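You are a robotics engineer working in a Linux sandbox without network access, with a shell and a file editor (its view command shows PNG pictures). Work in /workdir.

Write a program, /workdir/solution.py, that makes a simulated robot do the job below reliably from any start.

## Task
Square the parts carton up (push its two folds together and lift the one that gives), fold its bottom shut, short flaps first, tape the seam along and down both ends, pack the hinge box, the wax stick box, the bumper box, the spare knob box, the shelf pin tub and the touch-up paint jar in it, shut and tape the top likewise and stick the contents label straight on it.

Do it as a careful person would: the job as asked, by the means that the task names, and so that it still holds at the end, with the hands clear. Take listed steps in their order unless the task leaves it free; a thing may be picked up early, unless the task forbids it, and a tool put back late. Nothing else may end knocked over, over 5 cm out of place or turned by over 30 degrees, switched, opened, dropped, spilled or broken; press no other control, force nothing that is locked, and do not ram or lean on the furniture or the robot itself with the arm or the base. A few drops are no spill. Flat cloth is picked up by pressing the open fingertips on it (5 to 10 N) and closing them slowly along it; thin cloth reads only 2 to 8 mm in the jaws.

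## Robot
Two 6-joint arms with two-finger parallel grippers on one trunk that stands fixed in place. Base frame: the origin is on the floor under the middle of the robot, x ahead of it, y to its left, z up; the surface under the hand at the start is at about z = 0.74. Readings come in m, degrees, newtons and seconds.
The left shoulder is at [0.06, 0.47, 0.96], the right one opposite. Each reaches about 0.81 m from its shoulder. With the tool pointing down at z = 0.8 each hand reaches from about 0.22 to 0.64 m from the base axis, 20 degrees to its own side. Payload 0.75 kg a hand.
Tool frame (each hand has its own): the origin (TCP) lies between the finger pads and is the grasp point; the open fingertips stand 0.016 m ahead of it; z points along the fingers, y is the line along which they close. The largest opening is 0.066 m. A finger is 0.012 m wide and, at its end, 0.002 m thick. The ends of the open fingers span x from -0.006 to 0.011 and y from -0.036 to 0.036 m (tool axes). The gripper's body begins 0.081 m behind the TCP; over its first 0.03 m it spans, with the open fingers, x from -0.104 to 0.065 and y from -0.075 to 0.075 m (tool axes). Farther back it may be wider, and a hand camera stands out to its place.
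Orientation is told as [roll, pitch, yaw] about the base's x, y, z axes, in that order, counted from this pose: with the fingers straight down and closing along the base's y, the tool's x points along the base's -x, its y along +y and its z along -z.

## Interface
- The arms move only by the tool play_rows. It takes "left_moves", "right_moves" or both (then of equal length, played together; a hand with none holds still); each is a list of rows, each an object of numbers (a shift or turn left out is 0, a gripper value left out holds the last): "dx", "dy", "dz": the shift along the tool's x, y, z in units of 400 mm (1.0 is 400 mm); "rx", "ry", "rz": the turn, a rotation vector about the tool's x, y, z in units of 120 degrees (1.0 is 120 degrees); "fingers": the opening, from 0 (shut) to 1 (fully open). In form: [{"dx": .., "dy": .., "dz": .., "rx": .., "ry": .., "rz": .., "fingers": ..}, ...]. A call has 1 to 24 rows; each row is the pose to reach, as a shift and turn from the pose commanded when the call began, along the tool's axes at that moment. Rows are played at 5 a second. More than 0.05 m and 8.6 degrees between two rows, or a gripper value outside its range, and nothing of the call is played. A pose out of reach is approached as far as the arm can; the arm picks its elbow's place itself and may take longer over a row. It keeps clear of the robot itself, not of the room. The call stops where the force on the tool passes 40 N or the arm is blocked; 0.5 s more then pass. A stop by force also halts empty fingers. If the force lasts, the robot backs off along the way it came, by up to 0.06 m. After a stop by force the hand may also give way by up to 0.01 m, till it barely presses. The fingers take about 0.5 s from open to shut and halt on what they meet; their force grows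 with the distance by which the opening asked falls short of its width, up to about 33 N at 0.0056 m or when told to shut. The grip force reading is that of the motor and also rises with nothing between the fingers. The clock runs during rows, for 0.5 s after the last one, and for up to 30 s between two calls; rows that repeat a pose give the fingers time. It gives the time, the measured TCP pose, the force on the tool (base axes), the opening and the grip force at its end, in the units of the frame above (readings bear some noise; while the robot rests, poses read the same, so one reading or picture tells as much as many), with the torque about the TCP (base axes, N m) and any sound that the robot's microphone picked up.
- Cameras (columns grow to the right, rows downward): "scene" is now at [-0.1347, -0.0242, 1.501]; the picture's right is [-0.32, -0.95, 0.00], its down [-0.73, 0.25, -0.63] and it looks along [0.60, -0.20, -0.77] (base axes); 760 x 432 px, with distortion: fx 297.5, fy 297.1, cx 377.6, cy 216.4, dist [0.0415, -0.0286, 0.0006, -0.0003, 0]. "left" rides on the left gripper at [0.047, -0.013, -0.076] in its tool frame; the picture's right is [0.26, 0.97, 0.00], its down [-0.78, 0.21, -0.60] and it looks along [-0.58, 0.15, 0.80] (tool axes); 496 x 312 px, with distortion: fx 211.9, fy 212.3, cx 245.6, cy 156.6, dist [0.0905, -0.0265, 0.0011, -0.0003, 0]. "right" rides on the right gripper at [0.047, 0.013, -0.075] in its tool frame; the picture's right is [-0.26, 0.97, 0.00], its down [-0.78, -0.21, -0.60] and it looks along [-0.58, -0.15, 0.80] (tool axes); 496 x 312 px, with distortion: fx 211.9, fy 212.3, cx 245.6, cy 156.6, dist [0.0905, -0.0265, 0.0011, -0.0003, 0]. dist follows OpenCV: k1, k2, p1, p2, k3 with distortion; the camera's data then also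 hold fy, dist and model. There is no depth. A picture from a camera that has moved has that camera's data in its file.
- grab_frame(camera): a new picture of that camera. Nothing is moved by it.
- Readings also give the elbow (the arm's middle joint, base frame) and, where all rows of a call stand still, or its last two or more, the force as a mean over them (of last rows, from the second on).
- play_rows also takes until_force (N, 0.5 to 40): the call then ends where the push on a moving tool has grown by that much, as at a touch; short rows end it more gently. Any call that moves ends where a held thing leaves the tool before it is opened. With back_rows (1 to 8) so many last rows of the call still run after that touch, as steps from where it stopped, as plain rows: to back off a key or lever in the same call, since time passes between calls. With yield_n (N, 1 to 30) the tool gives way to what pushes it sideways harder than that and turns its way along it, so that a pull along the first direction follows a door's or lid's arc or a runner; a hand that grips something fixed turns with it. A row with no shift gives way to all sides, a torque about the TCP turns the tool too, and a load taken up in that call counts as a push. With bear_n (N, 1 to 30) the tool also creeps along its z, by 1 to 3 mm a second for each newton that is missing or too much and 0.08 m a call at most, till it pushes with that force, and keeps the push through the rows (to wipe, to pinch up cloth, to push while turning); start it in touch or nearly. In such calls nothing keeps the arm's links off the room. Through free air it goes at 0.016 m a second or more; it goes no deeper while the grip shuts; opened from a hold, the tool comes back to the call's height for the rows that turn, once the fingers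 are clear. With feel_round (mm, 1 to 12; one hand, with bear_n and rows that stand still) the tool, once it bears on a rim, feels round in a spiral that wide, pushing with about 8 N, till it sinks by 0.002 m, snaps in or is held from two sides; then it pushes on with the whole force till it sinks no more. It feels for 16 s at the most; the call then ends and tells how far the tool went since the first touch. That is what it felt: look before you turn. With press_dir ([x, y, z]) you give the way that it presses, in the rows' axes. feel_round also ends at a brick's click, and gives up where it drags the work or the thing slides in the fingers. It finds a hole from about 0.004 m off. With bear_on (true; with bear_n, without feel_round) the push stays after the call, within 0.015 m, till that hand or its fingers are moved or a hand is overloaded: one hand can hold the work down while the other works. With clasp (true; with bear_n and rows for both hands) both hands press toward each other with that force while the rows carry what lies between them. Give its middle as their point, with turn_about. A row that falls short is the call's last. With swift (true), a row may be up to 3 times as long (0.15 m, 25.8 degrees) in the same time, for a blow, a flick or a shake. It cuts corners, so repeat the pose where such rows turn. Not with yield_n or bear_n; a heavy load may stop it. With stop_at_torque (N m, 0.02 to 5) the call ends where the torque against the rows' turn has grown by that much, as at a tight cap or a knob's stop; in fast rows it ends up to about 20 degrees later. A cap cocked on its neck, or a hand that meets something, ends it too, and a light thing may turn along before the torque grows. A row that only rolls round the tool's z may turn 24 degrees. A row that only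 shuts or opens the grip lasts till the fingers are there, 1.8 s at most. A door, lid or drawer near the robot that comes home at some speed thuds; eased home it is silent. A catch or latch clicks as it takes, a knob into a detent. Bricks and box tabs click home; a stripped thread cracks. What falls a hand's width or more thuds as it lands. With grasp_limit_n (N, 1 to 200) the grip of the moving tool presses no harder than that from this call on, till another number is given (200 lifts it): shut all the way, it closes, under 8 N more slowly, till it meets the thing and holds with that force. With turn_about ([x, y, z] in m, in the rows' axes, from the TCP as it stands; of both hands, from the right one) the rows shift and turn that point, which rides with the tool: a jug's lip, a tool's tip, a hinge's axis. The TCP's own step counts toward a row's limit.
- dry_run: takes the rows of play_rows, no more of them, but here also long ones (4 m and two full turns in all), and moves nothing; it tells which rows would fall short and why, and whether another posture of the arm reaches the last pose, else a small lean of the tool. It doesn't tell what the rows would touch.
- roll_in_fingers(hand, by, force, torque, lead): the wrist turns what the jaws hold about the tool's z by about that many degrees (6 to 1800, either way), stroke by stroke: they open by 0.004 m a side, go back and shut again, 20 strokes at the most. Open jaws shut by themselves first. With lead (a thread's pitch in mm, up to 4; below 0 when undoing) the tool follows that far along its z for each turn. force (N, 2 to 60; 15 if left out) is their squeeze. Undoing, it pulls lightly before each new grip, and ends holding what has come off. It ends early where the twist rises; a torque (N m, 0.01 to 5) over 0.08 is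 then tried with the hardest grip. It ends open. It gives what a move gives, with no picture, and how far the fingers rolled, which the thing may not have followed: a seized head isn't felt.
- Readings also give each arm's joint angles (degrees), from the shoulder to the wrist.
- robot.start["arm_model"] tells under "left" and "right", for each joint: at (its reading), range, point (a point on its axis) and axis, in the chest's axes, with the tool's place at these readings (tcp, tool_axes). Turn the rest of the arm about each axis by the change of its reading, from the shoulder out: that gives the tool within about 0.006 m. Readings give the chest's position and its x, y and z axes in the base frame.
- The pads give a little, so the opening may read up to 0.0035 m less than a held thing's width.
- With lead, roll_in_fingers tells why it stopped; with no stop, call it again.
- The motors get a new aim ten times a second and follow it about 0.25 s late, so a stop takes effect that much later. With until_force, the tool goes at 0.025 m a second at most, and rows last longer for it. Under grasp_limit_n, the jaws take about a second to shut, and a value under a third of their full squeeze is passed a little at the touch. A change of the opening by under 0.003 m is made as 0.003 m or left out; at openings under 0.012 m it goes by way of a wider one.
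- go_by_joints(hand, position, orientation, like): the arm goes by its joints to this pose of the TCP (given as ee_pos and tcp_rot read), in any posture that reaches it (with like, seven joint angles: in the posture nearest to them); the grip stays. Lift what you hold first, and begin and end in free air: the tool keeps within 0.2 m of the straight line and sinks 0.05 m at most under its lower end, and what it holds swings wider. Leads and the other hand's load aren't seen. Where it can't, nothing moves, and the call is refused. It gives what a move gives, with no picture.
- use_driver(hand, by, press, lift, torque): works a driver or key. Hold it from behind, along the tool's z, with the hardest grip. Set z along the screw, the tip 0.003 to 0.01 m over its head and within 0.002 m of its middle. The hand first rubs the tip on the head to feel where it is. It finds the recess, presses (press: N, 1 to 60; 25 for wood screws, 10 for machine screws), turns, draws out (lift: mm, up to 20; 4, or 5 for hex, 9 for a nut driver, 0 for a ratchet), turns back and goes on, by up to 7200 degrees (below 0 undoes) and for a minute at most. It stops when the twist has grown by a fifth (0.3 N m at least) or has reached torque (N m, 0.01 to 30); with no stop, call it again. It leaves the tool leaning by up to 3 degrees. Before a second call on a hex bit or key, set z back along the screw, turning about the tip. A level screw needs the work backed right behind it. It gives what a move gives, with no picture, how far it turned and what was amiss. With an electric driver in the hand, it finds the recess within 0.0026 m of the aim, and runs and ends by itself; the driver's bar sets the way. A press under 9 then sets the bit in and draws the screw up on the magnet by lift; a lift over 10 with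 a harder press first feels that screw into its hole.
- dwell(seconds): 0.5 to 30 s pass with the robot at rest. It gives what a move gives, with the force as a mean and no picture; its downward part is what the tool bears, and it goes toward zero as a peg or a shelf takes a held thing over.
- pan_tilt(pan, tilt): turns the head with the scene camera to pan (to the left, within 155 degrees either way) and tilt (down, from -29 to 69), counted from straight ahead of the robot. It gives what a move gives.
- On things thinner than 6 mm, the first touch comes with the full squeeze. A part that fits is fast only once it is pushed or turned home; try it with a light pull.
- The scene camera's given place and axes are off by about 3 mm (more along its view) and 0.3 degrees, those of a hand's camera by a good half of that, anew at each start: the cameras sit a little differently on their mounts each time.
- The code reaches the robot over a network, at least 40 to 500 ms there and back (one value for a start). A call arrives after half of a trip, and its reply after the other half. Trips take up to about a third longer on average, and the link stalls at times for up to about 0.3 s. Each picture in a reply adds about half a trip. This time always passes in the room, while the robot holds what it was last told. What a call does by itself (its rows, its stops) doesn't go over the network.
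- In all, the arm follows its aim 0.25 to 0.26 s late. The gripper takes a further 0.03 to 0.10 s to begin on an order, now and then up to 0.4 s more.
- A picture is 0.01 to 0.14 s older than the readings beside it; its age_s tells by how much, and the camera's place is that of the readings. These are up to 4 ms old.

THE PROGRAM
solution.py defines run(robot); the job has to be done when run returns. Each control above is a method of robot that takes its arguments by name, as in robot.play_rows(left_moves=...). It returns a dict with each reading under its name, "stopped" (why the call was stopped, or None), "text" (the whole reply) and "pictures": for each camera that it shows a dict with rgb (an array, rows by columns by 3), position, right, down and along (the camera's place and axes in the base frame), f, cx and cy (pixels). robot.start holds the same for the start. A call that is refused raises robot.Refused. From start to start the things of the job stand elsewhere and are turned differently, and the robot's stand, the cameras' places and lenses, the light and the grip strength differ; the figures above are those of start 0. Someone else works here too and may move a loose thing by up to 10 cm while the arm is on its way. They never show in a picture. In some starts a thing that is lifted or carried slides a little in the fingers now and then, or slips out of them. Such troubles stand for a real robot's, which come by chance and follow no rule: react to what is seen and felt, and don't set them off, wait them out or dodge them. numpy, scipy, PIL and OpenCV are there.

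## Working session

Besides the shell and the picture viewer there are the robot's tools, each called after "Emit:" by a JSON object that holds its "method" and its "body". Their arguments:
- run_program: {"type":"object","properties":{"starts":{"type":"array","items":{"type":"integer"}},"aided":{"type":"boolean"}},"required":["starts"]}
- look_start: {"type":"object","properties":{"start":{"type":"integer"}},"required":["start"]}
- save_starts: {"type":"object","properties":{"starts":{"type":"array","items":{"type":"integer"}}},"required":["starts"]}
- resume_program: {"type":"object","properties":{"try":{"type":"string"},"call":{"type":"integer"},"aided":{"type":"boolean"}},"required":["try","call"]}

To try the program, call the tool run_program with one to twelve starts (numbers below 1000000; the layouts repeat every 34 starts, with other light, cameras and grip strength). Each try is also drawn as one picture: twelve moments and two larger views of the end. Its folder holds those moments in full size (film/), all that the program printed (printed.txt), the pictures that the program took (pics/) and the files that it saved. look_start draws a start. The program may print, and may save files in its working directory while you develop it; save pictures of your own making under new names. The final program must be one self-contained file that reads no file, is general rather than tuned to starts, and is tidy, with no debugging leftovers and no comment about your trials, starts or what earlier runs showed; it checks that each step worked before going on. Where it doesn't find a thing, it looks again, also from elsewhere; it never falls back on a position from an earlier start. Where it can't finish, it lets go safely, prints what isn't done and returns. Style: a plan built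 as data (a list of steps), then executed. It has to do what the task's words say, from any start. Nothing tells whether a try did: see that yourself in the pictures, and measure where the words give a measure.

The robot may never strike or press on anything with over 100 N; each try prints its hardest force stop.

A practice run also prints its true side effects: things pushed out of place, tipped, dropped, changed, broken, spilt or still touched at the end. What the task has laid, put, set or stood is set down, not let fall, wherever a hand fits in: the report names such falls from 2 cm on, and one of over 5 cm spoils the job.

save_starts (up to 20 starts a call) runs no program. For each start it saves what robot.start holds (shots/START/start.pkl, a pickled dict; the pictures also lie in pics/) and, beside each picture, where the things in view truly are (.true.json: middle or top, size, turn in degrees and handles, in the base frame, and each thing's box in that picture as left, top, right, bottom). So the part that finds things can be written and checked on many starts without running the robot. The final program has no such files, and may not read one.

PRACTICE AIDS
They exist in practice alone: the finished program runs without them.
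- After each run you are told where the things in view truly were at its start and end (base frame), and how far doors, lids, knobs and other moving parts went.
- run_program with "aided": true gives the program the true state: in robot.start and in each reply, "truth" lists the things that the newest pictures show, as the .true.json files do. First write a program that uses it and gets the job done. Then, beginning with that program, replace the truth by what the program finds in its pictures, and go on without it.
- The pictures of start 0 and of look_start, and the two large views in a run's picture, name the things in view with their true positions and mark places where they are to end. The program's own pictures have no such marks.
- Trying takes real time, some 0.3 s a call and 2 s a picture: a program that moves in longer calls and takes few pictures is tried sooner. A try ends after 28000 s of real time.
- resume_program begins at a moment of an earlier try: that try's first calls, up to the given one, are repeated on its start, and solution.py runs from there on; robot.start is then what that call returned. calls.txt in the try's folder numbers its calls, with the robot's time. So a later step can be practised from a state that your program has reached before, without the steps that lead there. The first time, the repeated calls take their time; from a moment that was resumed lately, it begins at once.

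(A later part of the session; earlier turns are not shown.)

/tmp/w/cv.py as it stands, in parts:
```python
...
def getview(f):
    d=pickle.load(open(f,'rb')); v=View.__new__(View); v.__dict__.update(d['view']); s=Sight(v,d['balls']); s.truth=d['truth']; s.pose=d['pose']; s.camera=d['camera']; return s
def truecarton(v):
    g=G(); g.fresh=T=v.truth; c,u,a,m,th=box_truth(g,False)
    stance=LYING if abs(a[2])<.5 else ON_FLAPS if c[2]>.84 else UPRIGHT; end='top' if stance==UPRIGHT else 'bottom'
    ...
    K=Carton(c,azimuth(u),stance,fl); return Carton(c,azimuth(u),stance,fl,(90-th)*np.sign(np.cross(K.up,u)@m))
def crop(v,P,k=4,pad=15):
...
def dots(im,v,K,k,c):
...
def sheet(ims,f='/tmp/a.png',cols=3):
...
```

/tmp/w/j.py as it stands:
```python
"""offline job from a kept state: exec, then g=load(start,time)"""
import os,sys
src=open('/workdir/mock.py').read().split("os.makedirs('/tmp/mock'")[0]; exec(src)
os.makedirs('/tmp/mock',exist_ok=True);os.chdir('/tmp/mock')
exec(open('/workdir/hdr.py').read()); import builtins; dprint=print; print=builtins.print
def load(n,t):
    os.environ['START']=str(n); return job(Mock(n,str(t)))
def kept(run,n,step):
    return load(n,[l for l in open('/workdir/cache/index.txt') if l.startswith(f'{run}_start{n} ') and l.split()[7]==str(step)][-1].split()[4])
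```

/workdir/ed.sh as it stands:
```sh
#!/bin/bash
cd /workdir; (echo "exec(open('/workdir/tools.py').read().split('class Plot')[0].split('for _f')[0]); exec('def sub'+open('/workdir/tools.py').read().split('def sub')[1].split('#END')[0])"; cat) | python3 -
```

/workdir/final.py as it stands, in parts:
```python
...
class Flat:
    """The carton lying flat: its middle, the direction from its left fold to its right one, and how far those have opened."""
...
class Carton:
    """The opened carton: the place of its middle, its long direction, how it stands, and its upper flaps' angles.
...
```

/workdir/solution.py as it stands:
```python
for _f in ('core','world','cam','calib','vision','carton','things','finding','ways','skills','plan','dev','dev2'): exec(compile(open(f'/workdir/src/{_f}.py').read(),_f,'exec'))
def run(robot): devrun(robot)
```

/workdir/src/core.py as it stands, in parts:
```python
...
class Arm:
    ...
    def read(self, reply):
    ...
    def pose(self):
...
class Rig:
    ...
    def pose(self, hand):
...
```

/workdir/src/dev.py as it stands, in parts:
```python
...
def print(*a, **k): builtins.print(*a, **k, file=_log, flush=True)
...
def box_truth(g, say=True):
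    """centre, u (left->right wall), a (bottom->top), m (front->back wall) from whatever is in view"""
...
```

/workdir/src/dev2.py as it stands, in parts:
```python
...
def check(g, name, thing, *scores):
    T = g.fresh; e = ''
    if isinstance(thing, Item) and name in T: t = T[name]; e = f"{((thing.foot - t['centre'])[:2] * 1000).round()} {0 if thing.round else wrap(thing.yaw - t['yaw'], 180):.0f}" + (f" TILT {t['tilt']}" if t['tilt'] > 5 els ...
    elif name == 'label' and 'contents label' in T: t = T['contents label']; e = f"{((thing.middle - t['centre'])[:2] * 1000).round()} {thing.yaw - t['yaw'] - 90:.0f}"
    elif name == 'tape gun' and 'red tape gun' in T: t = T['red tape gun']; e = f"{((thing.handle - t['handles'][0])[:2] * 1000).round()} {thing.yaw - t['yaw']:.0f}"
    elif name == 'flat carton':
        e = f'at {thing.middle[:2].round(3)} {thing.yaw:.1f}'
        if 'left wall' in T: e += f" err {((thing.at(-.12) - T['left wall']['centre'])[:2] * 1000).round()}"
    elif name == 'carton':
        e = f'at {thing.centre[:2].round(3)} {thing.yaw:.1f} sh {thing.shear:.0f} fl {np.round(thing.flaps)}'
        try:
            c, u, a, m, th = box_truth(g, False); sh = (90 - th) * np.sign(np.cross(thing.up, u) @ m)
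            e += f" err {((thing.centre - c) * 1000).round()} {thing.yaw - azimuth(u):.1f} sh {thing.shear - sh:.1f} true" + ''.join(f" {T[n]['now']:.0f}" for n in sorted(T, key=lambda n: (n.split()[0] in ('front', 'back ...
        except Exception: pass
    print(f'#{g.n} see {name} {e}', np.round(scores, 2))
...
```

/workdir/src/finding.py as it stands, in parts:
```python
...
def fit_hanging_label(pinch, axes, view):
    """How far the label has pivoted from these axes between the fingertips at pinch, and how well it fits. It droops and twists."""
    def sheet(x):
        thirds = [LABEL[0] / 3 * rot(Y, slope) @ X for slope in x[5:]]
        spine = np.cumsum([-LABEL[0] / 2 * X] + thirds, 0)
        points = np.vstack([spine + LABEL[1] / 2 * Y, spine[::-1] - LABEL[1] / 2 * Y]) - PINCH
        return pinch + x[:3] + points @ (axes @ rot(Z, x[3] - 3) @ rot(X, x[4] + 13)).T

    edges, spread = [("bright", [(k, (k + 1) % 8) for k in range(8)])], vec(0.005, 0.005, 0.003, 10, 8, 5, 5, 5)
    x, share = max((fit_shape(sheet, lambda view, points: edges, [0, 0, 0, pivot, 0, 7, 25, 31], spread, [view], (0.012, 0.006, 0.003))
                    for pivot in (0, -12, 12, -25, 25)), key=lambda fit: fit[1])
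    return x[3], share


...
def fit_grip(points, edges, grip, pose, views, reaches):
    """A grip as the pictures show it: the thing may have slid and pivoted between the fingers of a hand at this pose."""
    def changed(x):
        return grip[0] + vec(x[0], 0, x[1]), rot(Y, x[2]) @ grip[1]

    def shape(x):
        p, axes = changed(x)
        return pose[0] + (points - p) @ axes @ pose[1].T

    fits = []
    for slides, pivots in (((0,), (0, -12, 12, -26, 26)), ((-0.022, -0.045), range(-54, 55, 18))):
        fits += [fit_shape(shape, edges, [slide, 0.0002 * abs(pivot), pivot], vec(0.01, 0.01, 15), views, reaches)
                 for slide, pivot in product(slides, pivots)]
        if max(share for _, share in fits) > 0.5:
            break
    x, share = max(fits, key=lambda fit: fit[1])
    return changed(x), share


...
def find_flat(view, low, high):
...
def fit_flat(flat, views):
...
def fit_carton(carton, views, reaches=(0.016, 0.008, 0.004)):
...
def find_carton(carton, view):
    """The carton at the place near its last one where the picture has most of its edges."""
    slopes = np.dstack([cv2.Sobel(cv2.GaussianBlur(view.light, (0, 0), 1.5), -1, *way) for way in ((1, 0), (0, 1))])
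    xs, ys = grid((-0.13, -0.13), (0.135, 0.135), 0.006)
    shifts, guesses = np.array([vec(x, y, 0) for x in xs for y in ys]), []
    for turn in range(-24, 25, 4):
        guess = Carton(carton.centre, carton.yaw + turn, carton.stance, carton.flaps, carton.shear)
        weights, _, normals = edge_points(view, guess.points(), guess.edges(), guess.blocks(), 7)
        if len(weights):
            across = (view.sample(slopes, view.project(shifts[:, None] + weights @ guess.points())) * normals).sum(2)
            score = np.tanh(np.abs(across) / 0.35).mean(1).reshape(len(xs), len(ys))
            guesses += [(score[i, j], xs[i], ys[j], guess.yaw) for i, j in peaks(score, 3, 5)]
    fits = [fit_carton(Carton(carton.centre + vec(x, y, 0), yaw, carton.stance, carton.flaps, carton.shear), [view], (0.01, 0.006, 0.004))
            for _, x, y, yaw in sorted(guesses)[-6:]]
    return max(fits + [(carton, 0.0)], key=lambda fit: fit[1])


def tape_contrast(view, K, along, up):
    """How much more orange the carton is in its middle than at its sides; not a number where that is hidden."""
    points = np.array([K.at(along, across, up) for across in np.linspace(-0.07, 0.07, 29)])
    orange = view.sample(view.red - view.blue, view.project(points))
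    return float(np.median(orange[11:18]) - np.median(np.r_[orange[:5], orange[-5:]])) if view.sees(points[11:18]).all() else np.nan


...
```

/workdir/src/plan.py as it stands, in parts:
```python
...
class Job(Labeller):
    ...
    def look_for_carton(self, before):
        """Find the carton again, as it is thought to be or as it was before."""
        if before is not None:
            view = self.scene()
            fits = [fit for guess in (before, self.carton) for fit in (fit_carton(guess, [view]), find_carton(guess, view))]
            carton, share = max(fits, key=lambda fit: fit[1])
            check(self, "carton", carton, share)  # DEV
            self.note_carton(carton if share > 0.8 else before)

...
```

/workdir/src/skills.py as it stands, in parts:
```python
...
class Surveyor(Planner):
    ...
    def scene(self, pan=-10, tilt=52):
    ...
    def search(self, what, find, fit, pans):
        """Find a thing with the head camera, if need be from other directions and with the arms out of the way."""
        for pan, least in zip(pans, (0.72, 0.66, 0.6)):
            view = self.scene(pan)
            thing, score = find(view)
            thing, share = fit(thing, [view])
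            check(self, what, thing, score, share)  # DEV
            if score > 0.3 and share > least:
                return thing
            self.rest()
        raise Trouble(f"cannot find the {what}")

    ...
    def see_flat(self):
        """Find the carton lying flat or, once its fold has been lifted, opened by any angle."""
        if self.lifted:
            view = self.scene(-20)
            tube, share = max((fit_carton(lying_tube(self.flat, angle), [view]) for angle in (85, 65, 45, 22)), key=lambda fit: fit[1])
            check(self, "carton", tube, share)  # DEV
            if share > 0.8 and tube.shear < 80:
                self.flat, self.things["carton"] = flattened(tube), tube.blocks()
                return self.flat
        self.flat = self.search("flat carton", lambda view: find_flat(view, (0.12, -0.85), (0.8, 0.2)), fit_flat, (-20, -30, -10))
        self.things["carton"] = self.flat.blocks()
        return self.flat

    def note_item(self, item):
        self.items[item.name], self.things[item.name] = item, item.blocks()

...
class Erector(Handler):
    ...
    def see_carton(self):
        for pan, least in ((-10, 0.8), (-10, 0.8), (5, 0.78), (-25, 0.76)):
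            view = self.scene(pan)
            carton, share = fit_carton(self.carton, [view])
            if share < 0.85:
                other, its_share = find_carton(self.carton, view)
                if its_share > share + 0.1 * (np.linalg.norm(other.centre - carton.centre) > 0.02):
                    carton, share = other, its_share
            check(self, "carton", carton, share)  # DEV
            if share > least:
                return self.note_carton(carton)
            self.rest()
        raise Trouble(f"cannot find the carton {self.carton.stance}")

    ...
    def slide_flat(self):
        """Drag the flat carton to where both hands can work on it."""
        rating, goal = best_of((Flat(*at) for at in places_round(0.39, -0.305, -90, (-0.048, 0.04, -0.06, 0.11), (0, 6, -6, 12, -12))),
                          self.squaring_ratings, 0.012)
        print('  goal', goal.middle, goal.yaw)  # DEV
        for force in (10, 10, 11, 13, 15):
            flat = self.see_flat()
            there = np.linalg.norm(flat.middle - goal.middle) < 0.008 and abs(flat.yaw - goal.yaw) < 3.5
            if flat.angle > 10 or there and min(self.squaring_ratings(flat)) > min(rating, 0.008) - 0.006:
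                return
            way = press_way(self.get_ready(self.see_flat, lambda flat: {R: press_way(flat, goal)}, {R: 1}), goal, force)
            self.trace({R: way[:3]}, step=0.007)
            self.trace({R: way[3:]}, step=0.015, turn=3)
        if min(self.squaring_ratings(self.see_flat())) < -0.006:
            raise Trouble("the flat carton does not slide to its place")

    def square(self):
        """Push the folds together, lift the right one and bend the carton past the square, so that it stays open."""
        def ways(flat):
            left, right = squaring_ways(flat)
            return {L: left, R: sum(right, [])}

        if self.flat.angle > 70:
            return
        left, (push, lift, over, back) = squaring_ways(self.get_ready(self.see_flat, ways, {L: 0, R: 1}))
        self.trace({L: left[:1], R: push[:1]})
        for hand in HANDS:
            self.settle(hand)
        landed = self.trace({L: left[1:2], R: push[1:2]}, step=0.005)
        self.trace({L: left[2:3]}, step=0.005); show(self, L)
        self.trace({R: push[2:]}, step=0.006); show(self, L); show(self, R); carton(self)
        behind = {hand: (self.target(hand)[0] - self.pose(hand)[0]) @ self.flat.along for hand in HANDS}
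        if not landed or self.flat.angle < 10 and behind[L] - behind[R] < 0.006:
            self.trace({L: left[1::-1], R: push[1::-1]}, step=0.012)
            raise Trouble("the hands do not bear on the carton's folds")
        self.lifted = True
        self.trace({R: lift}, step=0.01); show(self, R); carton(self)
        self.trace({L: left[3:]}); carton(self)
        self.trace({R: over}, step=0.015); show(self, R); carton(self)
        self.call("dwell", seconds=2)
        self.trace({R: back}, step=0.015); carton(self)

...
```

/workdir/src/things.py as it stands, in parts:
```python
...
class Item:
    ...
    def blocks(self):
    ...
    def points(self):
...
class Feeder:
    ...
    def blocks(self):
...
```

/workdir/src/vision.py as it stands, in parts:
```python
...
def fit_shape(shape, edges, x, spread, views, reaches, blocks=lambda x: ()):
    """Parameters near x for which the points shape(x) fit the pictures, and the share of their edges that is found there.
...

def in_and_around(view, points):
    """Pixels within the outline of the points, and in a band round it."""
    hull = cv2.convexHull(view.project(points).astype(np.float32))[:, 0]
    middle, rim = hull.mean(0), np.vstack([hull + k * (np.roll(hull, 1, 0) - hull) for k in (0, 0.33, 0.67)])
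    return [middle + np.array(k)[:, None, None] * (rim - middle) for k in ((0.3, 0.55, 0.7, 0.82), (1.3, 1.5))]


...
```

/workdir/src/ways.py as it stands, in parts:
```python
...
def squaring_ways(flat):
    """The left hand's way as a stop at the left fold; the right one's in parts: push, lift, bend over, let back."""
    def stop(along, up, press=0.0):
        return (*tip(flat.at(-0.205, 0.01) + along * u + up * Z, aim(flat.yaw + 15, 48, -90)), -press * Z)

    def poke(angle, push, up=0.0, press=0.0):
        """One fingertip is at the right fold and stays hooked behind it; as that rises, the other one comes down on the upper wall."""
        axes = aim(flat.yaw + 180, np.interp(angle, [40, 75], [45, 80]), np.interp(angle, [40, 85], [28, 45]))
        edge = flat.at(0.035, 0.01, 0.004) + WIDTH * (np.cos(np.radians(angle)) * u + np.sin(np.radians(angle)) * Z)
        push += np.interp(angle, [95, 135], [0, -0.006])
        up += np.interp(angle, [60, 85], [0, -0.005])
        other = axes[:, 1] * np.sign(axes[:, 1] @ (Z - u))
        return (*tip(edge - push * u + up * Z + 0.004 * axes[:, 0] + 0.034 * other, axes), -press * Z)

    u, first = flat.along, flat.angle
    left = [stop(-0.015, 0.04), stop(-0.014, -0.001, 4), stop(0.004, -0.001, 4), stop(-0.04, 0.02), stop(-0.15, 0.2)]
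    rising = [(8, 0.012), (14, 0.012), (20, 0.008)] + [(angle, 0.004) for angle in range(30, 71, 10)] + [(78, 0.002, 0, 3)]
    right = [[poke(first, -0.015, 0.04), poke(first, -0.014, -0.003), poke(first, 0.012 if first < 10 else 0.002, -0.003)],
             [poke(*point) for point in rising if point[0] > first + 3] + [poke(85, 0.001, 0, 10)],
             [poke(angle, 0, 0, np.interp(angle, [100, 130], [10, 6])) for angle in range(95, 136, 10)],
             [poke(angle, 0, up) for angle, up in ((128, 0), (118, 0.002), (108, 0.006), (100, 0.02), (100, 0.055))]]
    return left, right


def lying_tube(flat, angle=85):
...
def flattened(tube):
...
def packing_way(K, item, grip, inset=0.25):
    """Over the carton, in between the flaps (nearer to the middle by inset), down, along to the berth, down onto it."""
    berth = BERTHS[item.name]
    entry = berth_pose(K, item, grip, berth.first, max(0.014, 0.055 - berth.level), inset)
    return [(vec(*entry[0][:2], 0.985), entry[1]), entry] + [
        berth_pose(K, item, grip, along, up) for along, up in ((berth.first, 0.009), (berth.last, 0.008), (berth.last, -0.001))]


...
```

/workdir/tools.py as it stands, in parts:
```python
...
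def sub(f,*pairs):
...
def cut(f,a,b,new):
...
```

```bash
cd /workdir; cat > /tmp/w/t83.py <<'E'
import glob,re,numpy as np
for f in sorted(glob.glob('/workdir/runs/089_*/log.txt')+glob.glob('/workdir/runs/09*/log.txt')):
    s=open(f).read(); m=re.search(r'== 8 square.*?\n(.*?)(== 9|$)',s,re.S)
    if not m: continue
    b=m[1]
    L=re.findall(r'#\d+  ([lr]) p\[(.*?)\] e\[(.*?)\] dq.*? F\[(.*?)\]',b)
    W=re.findall(r'\n#\d+  (?:C\[.*?t\d+ )?(.*?w=.*)',b)
    w=[(re.search(r'[lr]w=(\S+)',x) or [0,'?'])[1] for x in W]
    a=lambda x:np.array(x.split(),float)
    print(f.split('/')[-2][:3],f.split('/')[-2][9:].ljust(3),'STOP' if 'stopped' in b else '    ',' '.join(w).ljust(22),' | '.join(f'{h} e{a(e)[1]:.0f},{a(e)[2]:.0f} F{a(F)[1]:.0f},{a(F)[2]:.0f}' for h,p,e,F in L[:5]), 'TR' if 'Trouble' in b else '')
E
python3 /tmp/w/t83.py
```

```text
089 34       2 84 84 135 86         l e7,0 F10,10 | r e-11,1 F-17,-2 | r e-7,4 F-4,17 | r e-6,2 F-2,6 
089 39       2 86 86 135 86         l e5,2 F19,10 | r e-14,3 F-12,1 | r e-6,3 F-3,14 | r e-4,5 F-2,11 
089 42       2 86 86 135 85         l e6,1 F15,10 | r e-12,2 F-18,1 | r e-5,4 F-4,16 | r e-7,6 F-2,12 
089 43       2 85 84 135 85         l e9,1 F14,11 | r e-11,2 F-14,3 | r e-6,4 F-2,16 | r e-4,6 F1,11 
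089 44       2 84 84 135 84         l e8,1 F7,5 | r e-10,2 F-13,-1 | r e-7,4 F-4,13 | r e-4,3 F-2,4 
089 46       2 84 84 135 86         l e8,1 F8,7 | r e-11,1 F-10,1 | r e-9,3 F-3,15 | r e-6,3 F1,8 
089 47       2 84 84 135 85         l e7,1 F9,6 | r e-11,1 F-14,2 | r e-7,3 F-3,17 | r e-6,4 F-3,10 
089 48       2 84 83 135 84         l e7,2 F10,8 | r e-11,2 F-10,0 | r e-9,3 F-3,17 | r e-8,1 F-6,6 
089 49       2 84 84 135 84         l e9,1 F10,11 | r e-10,2 F-15,-0 | r e-7,4 F-4,11 | r e-5,2 F-6,0 
089 50       2 85 84 135 86         l e7,1 F20,12 | r e-13,2 F-16,2 | r e-8,3 F-5,17 | r e-6,6 F-2,17 
089 51       2 84 84 135 86         l e8,1 F14,10 | r e-10,2 F-10,0 | r e-8,3 F-4,12 | r e-5,5 F-6,6 
089 52       2 84 84 135 86         l e6,2 F13,10 | r e-11,2 F-14,-1 | r e-8,3 F-3,18 | r e-7,2 F-4,8 
090 69       2 84 84 135 85         l e8,1 F6,5 | r e-11,1 F-12,-0 | r e-7,3 F-5,10 | r e-6,6 F-6,11 
090 70  STOP 2 2 2 2 2              l e0,-0 F-11,-1 | r e0,-0 F3,1 | l e0,-0 F-12,1 | r e0,0 F3,2 | l e0,-0 F-8,1 TR
090 71       2 84 84 135 84         l e8,1 F10,8 | r e-10,2 F-14,-1 | r e-6,4 F-5,9 | r e-6,1 F-4,3 
090 73  STOP 2 2 2 86 86 135 86     l e0,-0 F-7,1 | r e-0,-0 F3,1 | l e0,-0 F-12,0 | r e0,0 F6,2 | l e4,2 F8,9 TR
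090 74  STOP 2 2 2 2 2 87 86 135 85 l e0,0 F-8,0 | r e-0,-0 F4,3 | l e-0,0 F-8,1 | r e0,-0 F5,2 | l e-0,0 F-9,0 TR
090 75       2 84 84 135 85         l e9,1 F11,10 | r e-10,2 F-14,3 | r e-8,4 F-6,10 | r e-4,6 F-0,7 
090 79       2 84 83 135 85         l e9,1 F9,6 | r e-9,3 F-11,4 | r e-6,4 F-3,13 | r e-3,5 F-4,6 
090 80       2 85 85 135 85         l e8,1 F7,9 | r e-11,2 F-14,2 | r e-7,4 F-4,17 | r e-6,7 F-8,10 
090 82       2 85 84 135 85         l e8,2 F15,9 | r e-11,2 F-13,1 | r e-7,4 F-4,11 | r e-6,2 F0,5 
090 84  STOP 2 2 2 2 2              l e-0,-0 F-5,-2 | r e0,0 F5,3 | l e-0,0 F-8,1 | r e0,-0 F3,1 | l e0,0 F8,4 TR
090 86       2 85 85 135 87         l e6,2 F9,10 | r e-12,2 F-10,1 | r e-6,4 F-3,15 | r e-8,7 F-8,9 
090 87       2 85 84 135 84         l e9,0 F14,9 | r e-10,3 F-15,1 | r e-7,3 F-1,14 | r e-4,6 F-6,5 
091 107 STOP 2 84 84 135 85         l e-0,0 F-7,-2 | l e1,-1 F-1,2 | r e-11,2 F-18,-2 | r e-5,3 F-4,16 | r e-4,6 F-3,15 
091 108      2 85 84 135 85         l e3,0 F3,4 | l e4,0 F5,7 | r e-12,1 F-16,1 | r e-6,4 F-3,19 | r e-5,3 F-6,11 
091 68       2 84 83 135 85         l e4,0 F-2,4 | l e5,0 F2,7 | r e-11,1 F-10,1 | r e-8,3 F-5,12 | r e-7,2 F-7,5 
091 70  STOP 2 82 82 135 87         l e0,0 F-13,-0 | l e5,-0 F-6,1 | r e-7,1 F-9,-0 | r e-6,2 F-5,13 | r e-4,5 F-4,14 
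091 72       2 85 84 135 85         l e4,1 F3,2 | l e3,1 F6,8 | r e-12,1 F-11,1 | r e-5,3 F-2,20 | r e-4,7 F-7,14 
091 76       2 84 84 135 87         l e5,1 F8,7 | l e4,1 F11,9 | r e-12,1 F-14,-1 | r e-8,3 F-4,18 | r e-6,6 F-4,14 
091 77       2 85 85 135 85         l e2,2 F1,2 | l e5,1 F9,9 | r e-12,2 F-14,3 | r e-6,4 F-0,16 | r e-4,7 F-2,11 
091 78       2 84 84 135 85         l e1,2 F2,3 | l e5,2 F6,6 | r e-10,2 F-12,-0 | r e-7,3 F-6,16 | r e-6,1 F-1,14 
091 81       2 85 84 135 85         l e1,1 F-0,4 | l e4,1 F7,7 | r e-14,2 F-15,2 | r e-7,4 F-2,14 | r e-5,6 F-2,13 
091 83       2 84 84 135 84         l e5,1 F8,6 | l e7,1 F13,9 | r e-10,2 F-14,-0 | r e-8,4 F-3,10 | r e-3,6 F1,4 
091 84       2 84 84 135 85         l e3,1 F10,11 | l e4,2 F10,9 | r e-12,2 F-13,0 | r e-7,4 F-3,12 | r e-5,6 F-2,14 
091 85       2 84 84 135 86         l e4,2 F2,4 | l e7,1 F8,7 | r e-11,1 F-14,2 | r e-8,4 F-3,17 | r e-5,1 F1,8 
092 102      2 85 85 135 84         l e3,0 F9,9 | l e5,1 F8,10 | r e-13,2 F-14,2 | r e-6,4 F-4,17 | r e-6,4 F-3,12 
092 103 STOP 2 82 82 135 86         l e-0,0 F-4,1 | l e1,-0 F-2,1 | r e-5,2 F-6,1 | r e-7,2 F-5,12 | r e-5,6 F-6,12 
092 104      2 84 84 135 86         l e4,1 F15,6 | l e4,1 F13,7 | r e-10,2 F-12,4 | r e-5,3 F-4,17 | r e-5,6 F-9,15 
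092 105      2 84 83 135 85         l e3,1 F4,3 | l e6,1 F7,8 | r e-11,2 F-10,0 | r e-8,4 F-4,12 | r e-6,2 F-2,5 
092 106      2 86 85 135 86         l e4,1 F7,8 | l e4,1 F9,8 | r e-13,2 F-12,5 | r e-5,4 F-4,24 | r e-5,7 F-11,16 
092 110      2 85 84 135 87         l e1,2 F-1,3 | l e3,2 F5,7 | r e-15,1 F-15,1 | r e-8,3 F-3,15 | r e-7,2 F-4,11 
092 111      2 84 84 135 86         l e2,1 F2,4 | l e5,1 F10,9 | r e-10,1 F-12,0 | r e-6,4 F-2,17 | r e-5,2 F-1,6 
092 112      2 84 84 135 84         l e5,1 F-6,6 | l e6,1 F-1,6 | r e-11,1 F-13,1 | r e-7,3 F-4,14 | r e-5,2 F-1,5 
092 113      2 84 84 135 86         l e2,2 F0,4 | l e6,2 F7,8 | r e-9,3 F-10,5 | r e-6,4 F-4,14 | r e-4,3 F-0,7 
092 114 STOP 2 82 82 135 85         l e0,0 F-6,-2 | l e5,-1 F1,2 | r e-8,1 F-8,0 | r e-10,3 F-4,15 | r e-7,1 F-3,2 
092 115 STOP 2 81 80 135 84         l e-0,-0 F-6,-2 | l e1,-1 F-2,1 | r e-7,2 F-8,1 | r e-10,3 F-3,16 | r e-7,3 F-4,2 
093 109      2 83 83 135 86         l e4,2 F10,8 | l e6,1 F12,9 | r e-9,3 F-12,-0 | r e-7,3 F-3,11 | r e-5,6 F-3,11 
093 116      2 85 84 135 85         l e2,2 F4,4 | l e5,1 F6,8 | r e-13,1 F-14,0 | r e-7,3 F-4,11 | r e-5,6 F-6,9 
093 117      2 84 83 135 85         l e5,1 F7,6 | l e7,1 F10,7 | r e-9,2 F-14,1 | r e-7,4 F-5,9 | r e-4,3 F-1,4 
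093 118      2 85 84 135 84         l e1,2 F-2,3 | l e4,1 F5,8 | r e-11,1 F-11,2 | r e-6,4 F-5,17 | r e-6,2 F-5,8 
093 119      2 83 83 135 85         l e2,1 F0,4 | l e4,1 F3,6 | r e-10,1 F-7,4 | r e-7,3 F-3,17 | r e-6,2 F2,8 
093 120      2 85 85 135 84         l e3,2 F1,2 | l e5,2 F6,8 | r e-12,2 F-13,1 | r e-5,3 F-4,14 | r e-5,3 F-3,12 TR
093 121 STOP 2 82 16 16 16          l e0,-0 F-8,-1 | l e6,-0 F2,2 | r e-7,2 F-10,4 | r e-8,3 F-5,6 | r e-4,2 F-0,-0 TR
093 136      2 84 83 135 84         l e4,1 F-3,1 | l e5,1 F1,7 | r e-11,3 F-9,1 | r e-7,3 F-4,11 | r e-5,2 F0,7 
093 137      2 84 84 135 85         l e3,1 F2,4 | l e5,0 F7,8 | r e-12,1 F-15,-1 | r e-8,3 F-3,15 | r e-7,5 F-5,11 
093 138      2 84 84 135 86         l e3,1 F2,2 | l e4,1 F8,7 | r e-11,1 F-9,0 | r e-7,3 F-5,16 | r e-6,6 F-3,20 
093 139      2 84 84 135 86         l e6,1 F6,7 | l e6,1 F10,9 | r e-11,2 F-15,-1 | r e-6,3 F-3,16 | r e-7,6 F-4,15 
093 140      2 85 85 135 85         l e1,1 F5,4 | l e5,1 F9,4 | r e-11,1 F-12,3 | r e-5,4 F-4,20 | r e-2,1 F-3,11 
```

```bash
cd /workdir; cat > /tmp/w/t84.py <<'E'
exec(open('/tmp/w/cv.py').read())
import time
flat=Flat(vec(.359,-.307,TABLE),-95.1); ims=[]
for f in ('0230s','0245s','0258s'):
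    v=getview(f'/workdir/runs/093_start121/views/{f}.pkl')
    if f=='0230s': print(box_truth(type('g',(),dict(fresh=v.truth)),False))
    res=[]
    for angle in (85,65,45,22,15):
        t=time.time(); K,s=find_carton(lying_tube(flat,angle),v); res.append((s,K))
        print(f,angle,K.centre.round(3),round(K.yaw,1),round(90-K.shear),np.round(K.flaps),round(s,2),round(time.time()-t,1))
    K=max(res,key=lambda r:r[0])[1]
    im,sl=crop(v,K.points(),3); dots(im,v,K,3,(255,0,255)); ims.append(im[sl])
sheet(ims,cols=2)
E
python3 /tmp/w/t84.py
```

```text
(array([ 0.4116, -0.1919,  0.7674]), array([ 0.0365, -0.9993, -0.0008]), array([0.9992, 0.0365, 0.0148]), array([-0.0147, -0.0013,  0.9999]), np.float64(15.6))
0230s 85 [ 0.35  -0.298  0.827] -87.9 83 [-1.  9.] 0.71 1.7
0230s 65 [ 0.353 -0.218  0.819] -89.5 63 [-0.  5.] 0.74 1.7
0230s 45 [ 0.351 -0.415  0.798] -90.5 41 [-14.   6.] 0.79 1.8
0230s 22 [ 0.411 -0.192  0.764] -88.5 15 [ 4. -1.] 0.88 1.7
0230s 15 [ 0.412 -0.193  0.762] -88.0 14 [ 3. -1.] 0.88 1.7
0245s 85 [ 0.348 -0.251  0.828] -88.6 88 [-2. 11.] 0.75 1.6
0245s 65 [ 0.353 -0.214  0.818] -88.7 62 [0. 4.] 0.79 1.7
0245s 45 [ 0.36  -0.205  0.809] -88.6 51 [ 0. -1.] 0.77 1.7
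0245s 22 [ 0.41  -0.19   0.765] -88.7 15 [ 4. -1.] 0.84 1.6
0245s 15 [ 0.411 -0.189  0.763] -87.9 14 [ 3. -1.] 0.84 1.6
0258s 85 [ 0.348 -0.252  0.828] -88.7 88 [-2. 11.] 0.74 1.6
0258s 65 [ 0.355 -0.214  0.816] -89.2 60 [-3.  3.] 0.8 1.7
0258s 45 [ 0.352 -0.412  0.801] -89.8 43 [-7.  6.] 0.72 1.7
0258s 22 [ 0.411 -0.19   0.765] -88.1 15 [ 4. -0.] 0.82 1.7
0258s 15 [ 0.41  -0.189  0.764] -88.0 15 [ 3. -0.] 0.83 1.7
```

View /tmp/a.png

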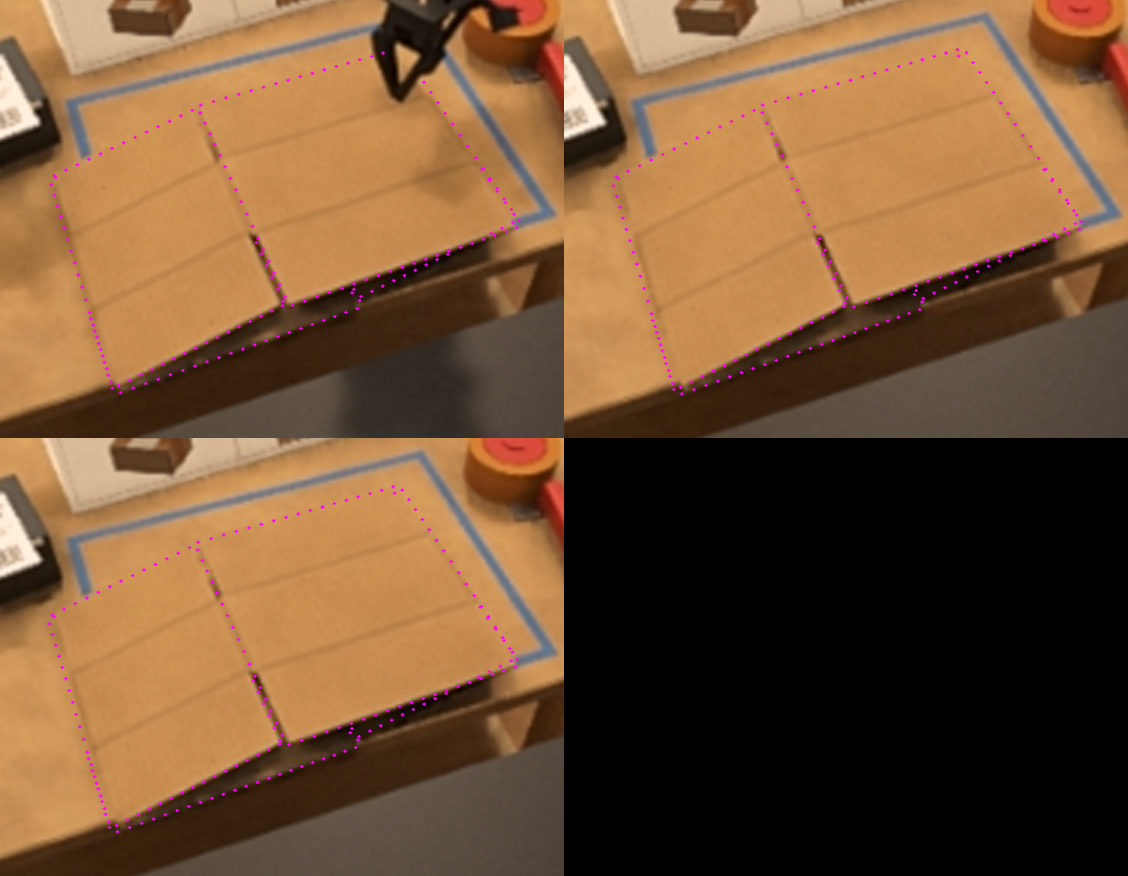

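```bash
cd /workdir; ./ed.sh <<'E'
sub('carton',("own = [(0, 1), (0, 2)] + ([(2, 3)] if angle > 25 else []) + ([] if covered or wall > 1 and angle > 80 else [(2, 4), (3, 5), (4, 5)])",
"own = [(0, 1), (0, 2)] + [(2, 3)] * bool(angle > 25 or self.stance == LYING)\n            own += [] if covered or wall > 1 and angle > 80 else [(2, 4), (3, 5), (4, 5)]"))
E
python3 /tmp/w/t84.py; cat > /tmp/w/t85.py <<'E'
exec(open('/tmp/w/cv.py').read())
import glob,re
for d in sorted(glob.glob('/workdir/runs/09[23]_*')):
    s=open(d+'/log.txt').read(); m=re.search(r'== 8 square.*?\n(.*?)(== 9|$)',s,re.S)
    if not m: continue
    q=re.findall(r'#(\d+) see carton at \[(.*?)\] (\S+) sh.*?(err.*?) true.*\[(.*?)\]',m[1])
    if not q: continue
    n,p,yaw,err,sh=q[0]; v=getview(f'{d}/views/{int(n):04d}s.pkl')
    try: T=truecarton(v)
    except Exception: continue
    K,share=fit_carton(Carton(T.centre+vec(.005,.004,0),T.yaw+2,LYING,(0,0),5),[v])
    print(d[-12:],sh,round(share,2),err,'|',((K.centre-T.centre)*1000).round(),round(K.yaw-T.yaw,1),round(K.shear-T.shear,1))
E
python3 /tmp/w/t85.py
```

```text
(array([ 0.4116, -0.1919,  0.7674]), array([ 0.0365, -0.9993, -0.0008]), array([0.9992, 0.0365, 0.0148]), array([-0.0147, -0.0013,  0.9999]), np.float64(15.6))
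0230s 85 [ 0.349 -0.253  0.828] -88.5 88 [-2. 11.] 0.7 2.0
0230s 65 [ 0.356 -0.294  0.815] -90.1 58 [-4.  0.] 0.66 1.8
0230s 45 [ 0.351 -0.415  0.798] -90.2 40 [-15.   7.] 0.71 1.0
0230s 22 [ 0.409 -0.191  0.767] -88.8 17 [ 5. -0.] 0.88 1.0
0230s 15 [ 0.411 -0.193  0.765] -88.3 15 [ 4. -0.] 0.9 1.0
0245s 85 [ 0.349 -0.251  0.828] -88.2 87 [-3. 11.] 0.66 2.0
0245s 65 [ 0.354 -0.215  0.817] -89.4 61 [-1.  4.] 0.71 2.1
0245s 45 [ 0.36  -0.204  0.807] -88.9 49 [ 0. -3.] 0.75 2.1
0245s 22 [ 0.41  -0.189  0.766] -88.2 16 [4. 0.] 0.85 2.0
0245s 15 [ 0.41  -0.189  0.765] -88.2 16 [4. 0.] 0.85 2.1
0258s 85 [ 0.349 -0.252  0.828] -88.3 88 [-3. 11.] 0.66 2.0
0258s 65 [ 0.355 -0.213  0.816] -89.5 59 [-2.  3.] 0.72 2.2
0258s 45 [ 0.349 -0.292  0.809] -92.9 51 [-8.  7.] 0.67 2.1
0258s 22 [ 0.41  -0.189  0.766] -88.2 16 [4. 0.] 0.85 1.9
0258s 15 [ 0.41  -0.189  0.766] -88.4 16 [ 6. -0.] 0.83 2.0
092_start102 0.95 0.98 err [ 0.  0. -1.] -0.3 sh 0.1 | [ 1.  0. -0.] -0.5 0.1
092_start103 0.82 0.8 err [-1. -2. -1.] -0.1 sh -0.3 | [-0. -2.  0.] -0.3 -0.2
092_start104 0.94 0.97 err [-2. -2. -1.] 0.0 sh -0.3 | [-1. -3.  0.] -0.2 -0.2
092_start105 0.94 0.96 err [-0. -0. -1.] -0.1 sh -0.1 | [ 0. -0. -0.] -0.2 0.0
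092_start106 0.94 0.98 err [-1.  0. -1.] -0.2 sh -0.3 | [-0.  0. -0.] -0.4 0.0
092_start110 0.97 0.97 err [-0. -0. -1.] 0.1 sh -0.2 | [ 0. -0.  0.] -0.1 -0.2
092_start111 0.89 0.91 err [-2. -1. -1.] 0.1 sh 0.1 | [-2. -1. -0.] 0.0 0.3
092_start112 0.93 0.94 err [-0. -2. -1.] 0.2 sh -0.2 | [ 0. -2.  0.] 0.1 -0.1
092_start113 0.89 0.87 err [-2. -2. -1.] 0.3 sh 1.1 | [-2. -2. -0.] 0.1 1.0
092_start114 0.93 0.96 err [-1. -3. -1.] -0.0 sh -0.1 | [-0. -2.  0.] -0.2 -0.1
092_start115 0.98 0.98 err [-1. -3. -1.] 0.0 sh -0.3 | [-1. -3.  0.] -0.2 -0.2
093_start109 0.84 0.84 err [-2. -2. -1.] 0.1 sh 0.4 | [-2. -3. -0.] 0.3 0.8
093_start116 0.91 0.94 err [-1.  1. -1.] 0.1 sh -0.3 | [-0.  1.  0.] -0.1 -0.1
093_start117 0.96 0.96 err [-2. -2. -1.] 0.1 sh 0.0 | [-1. -2. -0.] -0.0 0.1
093_start118 0.87 0.86 err [-3. -0. -1.] -0.3 sh -0.6 | [-3. -0.  0.] -0.4 -0.5
093_start119 0.91 0.92 err [-4. -0. -1.] -0.0 sh -0.0 | [-3. -0. -0.] -0.0 0.1
093_start120 0.8 0.84 err [-6.  2. -1.] -0.4 sh -1.0 | [0. 1. 0.] -0.2 -0.1
093_start121 0.64 0.48 err [-57. -64.  51.] -1.6 sh -46.5 | [ 0.  2. 62.] 1.5 -67.2
093_start136 0.85 0.85 err [-2. -1. -1.] 0.0 sh -0.0 | [-2. -1.  0.] -0.2 -0.0
093_start137 0.84 0.82 err [-1.  1. -1.] -0.0 sh -0.3 | [-1.  1.  0.] -0.2 -0.1
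093_start138 0.94 0.98 err [-3. -1. -1.] 0.1 sh -0.5 | [-2. -1.  0.] -0.1 -0.4
093_start139 0.96 0.98 err [-1. -2. -1.] -0.1 sh -0.4 | [-0. -2.  0.] -0.3 -0.3
093_start140 0.81 0.84 err [-1. -3. -1.] -0.0 sh 0.2 | [-1. -2. -0.] -0.2 0.0
```

```bash
cd /workdir; ./ed.sh <<'E'
# --- carton search
sub('finding',('def tape_contrast(', '''def seek_carton(carton, view):
    """The carton where it was, unless it fits the picture clearly better elsewhere."""
    near = fit_carton(carton, [view])
    far = near if near[1] > 0.85 else find_carton(carton, view)
    return far if far[1] > near[1] + 0.1 * (np.linalg.norm(far[0].centre - near[0].centre) > 0.02) else near


def tape_contrast('''))
cut('skills','''        if self.lifted:
            view = self.scene(-20)''','    def note_item(self, item):','''        def find(view):
            flat, score = find_flat(view, (0.12, -0.85), (0.8, 0.2))
            return flat, max(score, self.lifted)

        def fit(flat, views):
            tubes = [seek_carton(lying_tube(self.flat, angle), *views) for angle in (85, 65, 45, 18) if self.lifted]
            return best_fit([fit_flat(flat, views)] + [(flattened(tube), share - 0.06) for tube, share in tubes if tube.shear < 83])

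        self.flat = self.search("carton", find, fit, (-20, -30, -10))
        self.things["carton"] = (self.flat if self.flat.angle < 10 else lying_tube(self.flat, self.flat.angle)).blocks()
        return self.flat

''')
cut('skills','''            view = self.scene(pan)
            carton, share = fit_carton(self.carton, [view])''','''            check(self, "carton", carton, share)''','''            carton, share = seek_carton(self.carton, self.scene(pan))
''')
cut('plan','''            fits = [fit for guess in (before''','''            check(self, "carton"''','''            carton, share = best_fit(seek_carton(guess, view) for guess in (before, self.carton))
''')
sub('vision',('def in_and_around(','''def best_fit(fits):
    return max(fits, key=lambda fit: fit[1])


def in_and_around('''))
sub('finding',('''max((fit_shape(sheet, lambda view, points: edges, [0, 0, 0, pivot, 0, 7, 25, 31], spread, [view], (0.012, 0.006, 0.003))
                    for pivot in (0, -12, 12, -25, 25)), key=lambda fit: fit[1])''','''best_fit(fit_shape(sheet, lambda view, points: edges, [0, 0, 0, pivot, 0, 7, 25, 31], spread, [view], (0.012, 0.006, 0.003))
                        for pivot in (0, -12, 12, -25, 25))'''),
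 ('x, share = max(fits, key=lambda fit: fit[1])','x, share = best_fit(fits)'),('max(fits + [(carton, 0.0)], key=lambda fit: fit[1])','best_fit(fits + [(carton, 0.0)])'))
sub('dev2',("elif name == 'flat carton':","elif isinstance(thing, Flat):"),("{thing.yaw:.1f}'\n        if 'left wall'","{thing.yaw:.1f} angle {thing.angle:.0f}'\n        if 'left wall'"))
# --- squaring
sub('skills',('if flat.angle > 10 or there and','if flat.angle > 25 or there and'),
 ('''        self.lifted = True
''','''        self.lifted = True
        short = max(0.0, (left[2][0] - self.pose(L)[0]) @ self.flat.along - 0.005)
        _, (_, lift, over, back) = squaring_ways(Flat(self.flat.at(-short), self.flat.yaw, self.flat.angle))
'''),("left, (push, lift, over, back) = squaring_ways(self.get_ready","left, (push, *_) = squaring_ways(self.get_ready"))
sub('ways',("+ [poke(85, 0.001, 0, 10)],","+ [poke(85, 0.001, 0, 10), poke(91, 0.001, 0, 12)],"),("range(95, 136, 10)],","(97, 105, 115, 125, 135)],"))
# --- packing: move along well above the floor
sub('ways',("((berth.first, 0.009), (berth.last, 0.008), (berth.last, -0.001))","((berth.first, 0.02), (berth.last, 0.019), (berth.last, -0.001))"),
 ("max(0.014, 0.055 - berth.level)","max(0.025, 0.055 - berth.level)"))
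E
sed -n '/def see_flat/,/def note_item/p' src/skills.py; python3 lint.py
```

```text
    def see_flat(self):
        """Find the carton lying flat or, once its fold has been lifted, opened by any angle."""
        def find(view):
            flat, score = find_flat(view, (0.12, -0.85), (0.8, 0.2))
            return flat, max(score, self.lifted)

        def fit(flat, views):
            tubes = [seek_carton(lying_tube(self.flat, angle), *views) for angle in (85, 65, 45, 18) if self.lifted]
            return best_fit([fit_flat(flat, views)] + [(flattened(tube), share - 0.06) for tube, share in tubes if tube.shear < 83])

        self.flat = self.search("carton", find, fit, (-20, -30, -10))
        self.things["carton"] = (self.flat if self.flat.angle < 10 else lying_tube(self.flat, self.flat.angle)).blocks()
        return self.flat

    def note_item(self, item):
no attribute sum return errors(x), {camera: sum(g.sum() > 12 for g, shot in zip(good, shots) if s
lint done
```

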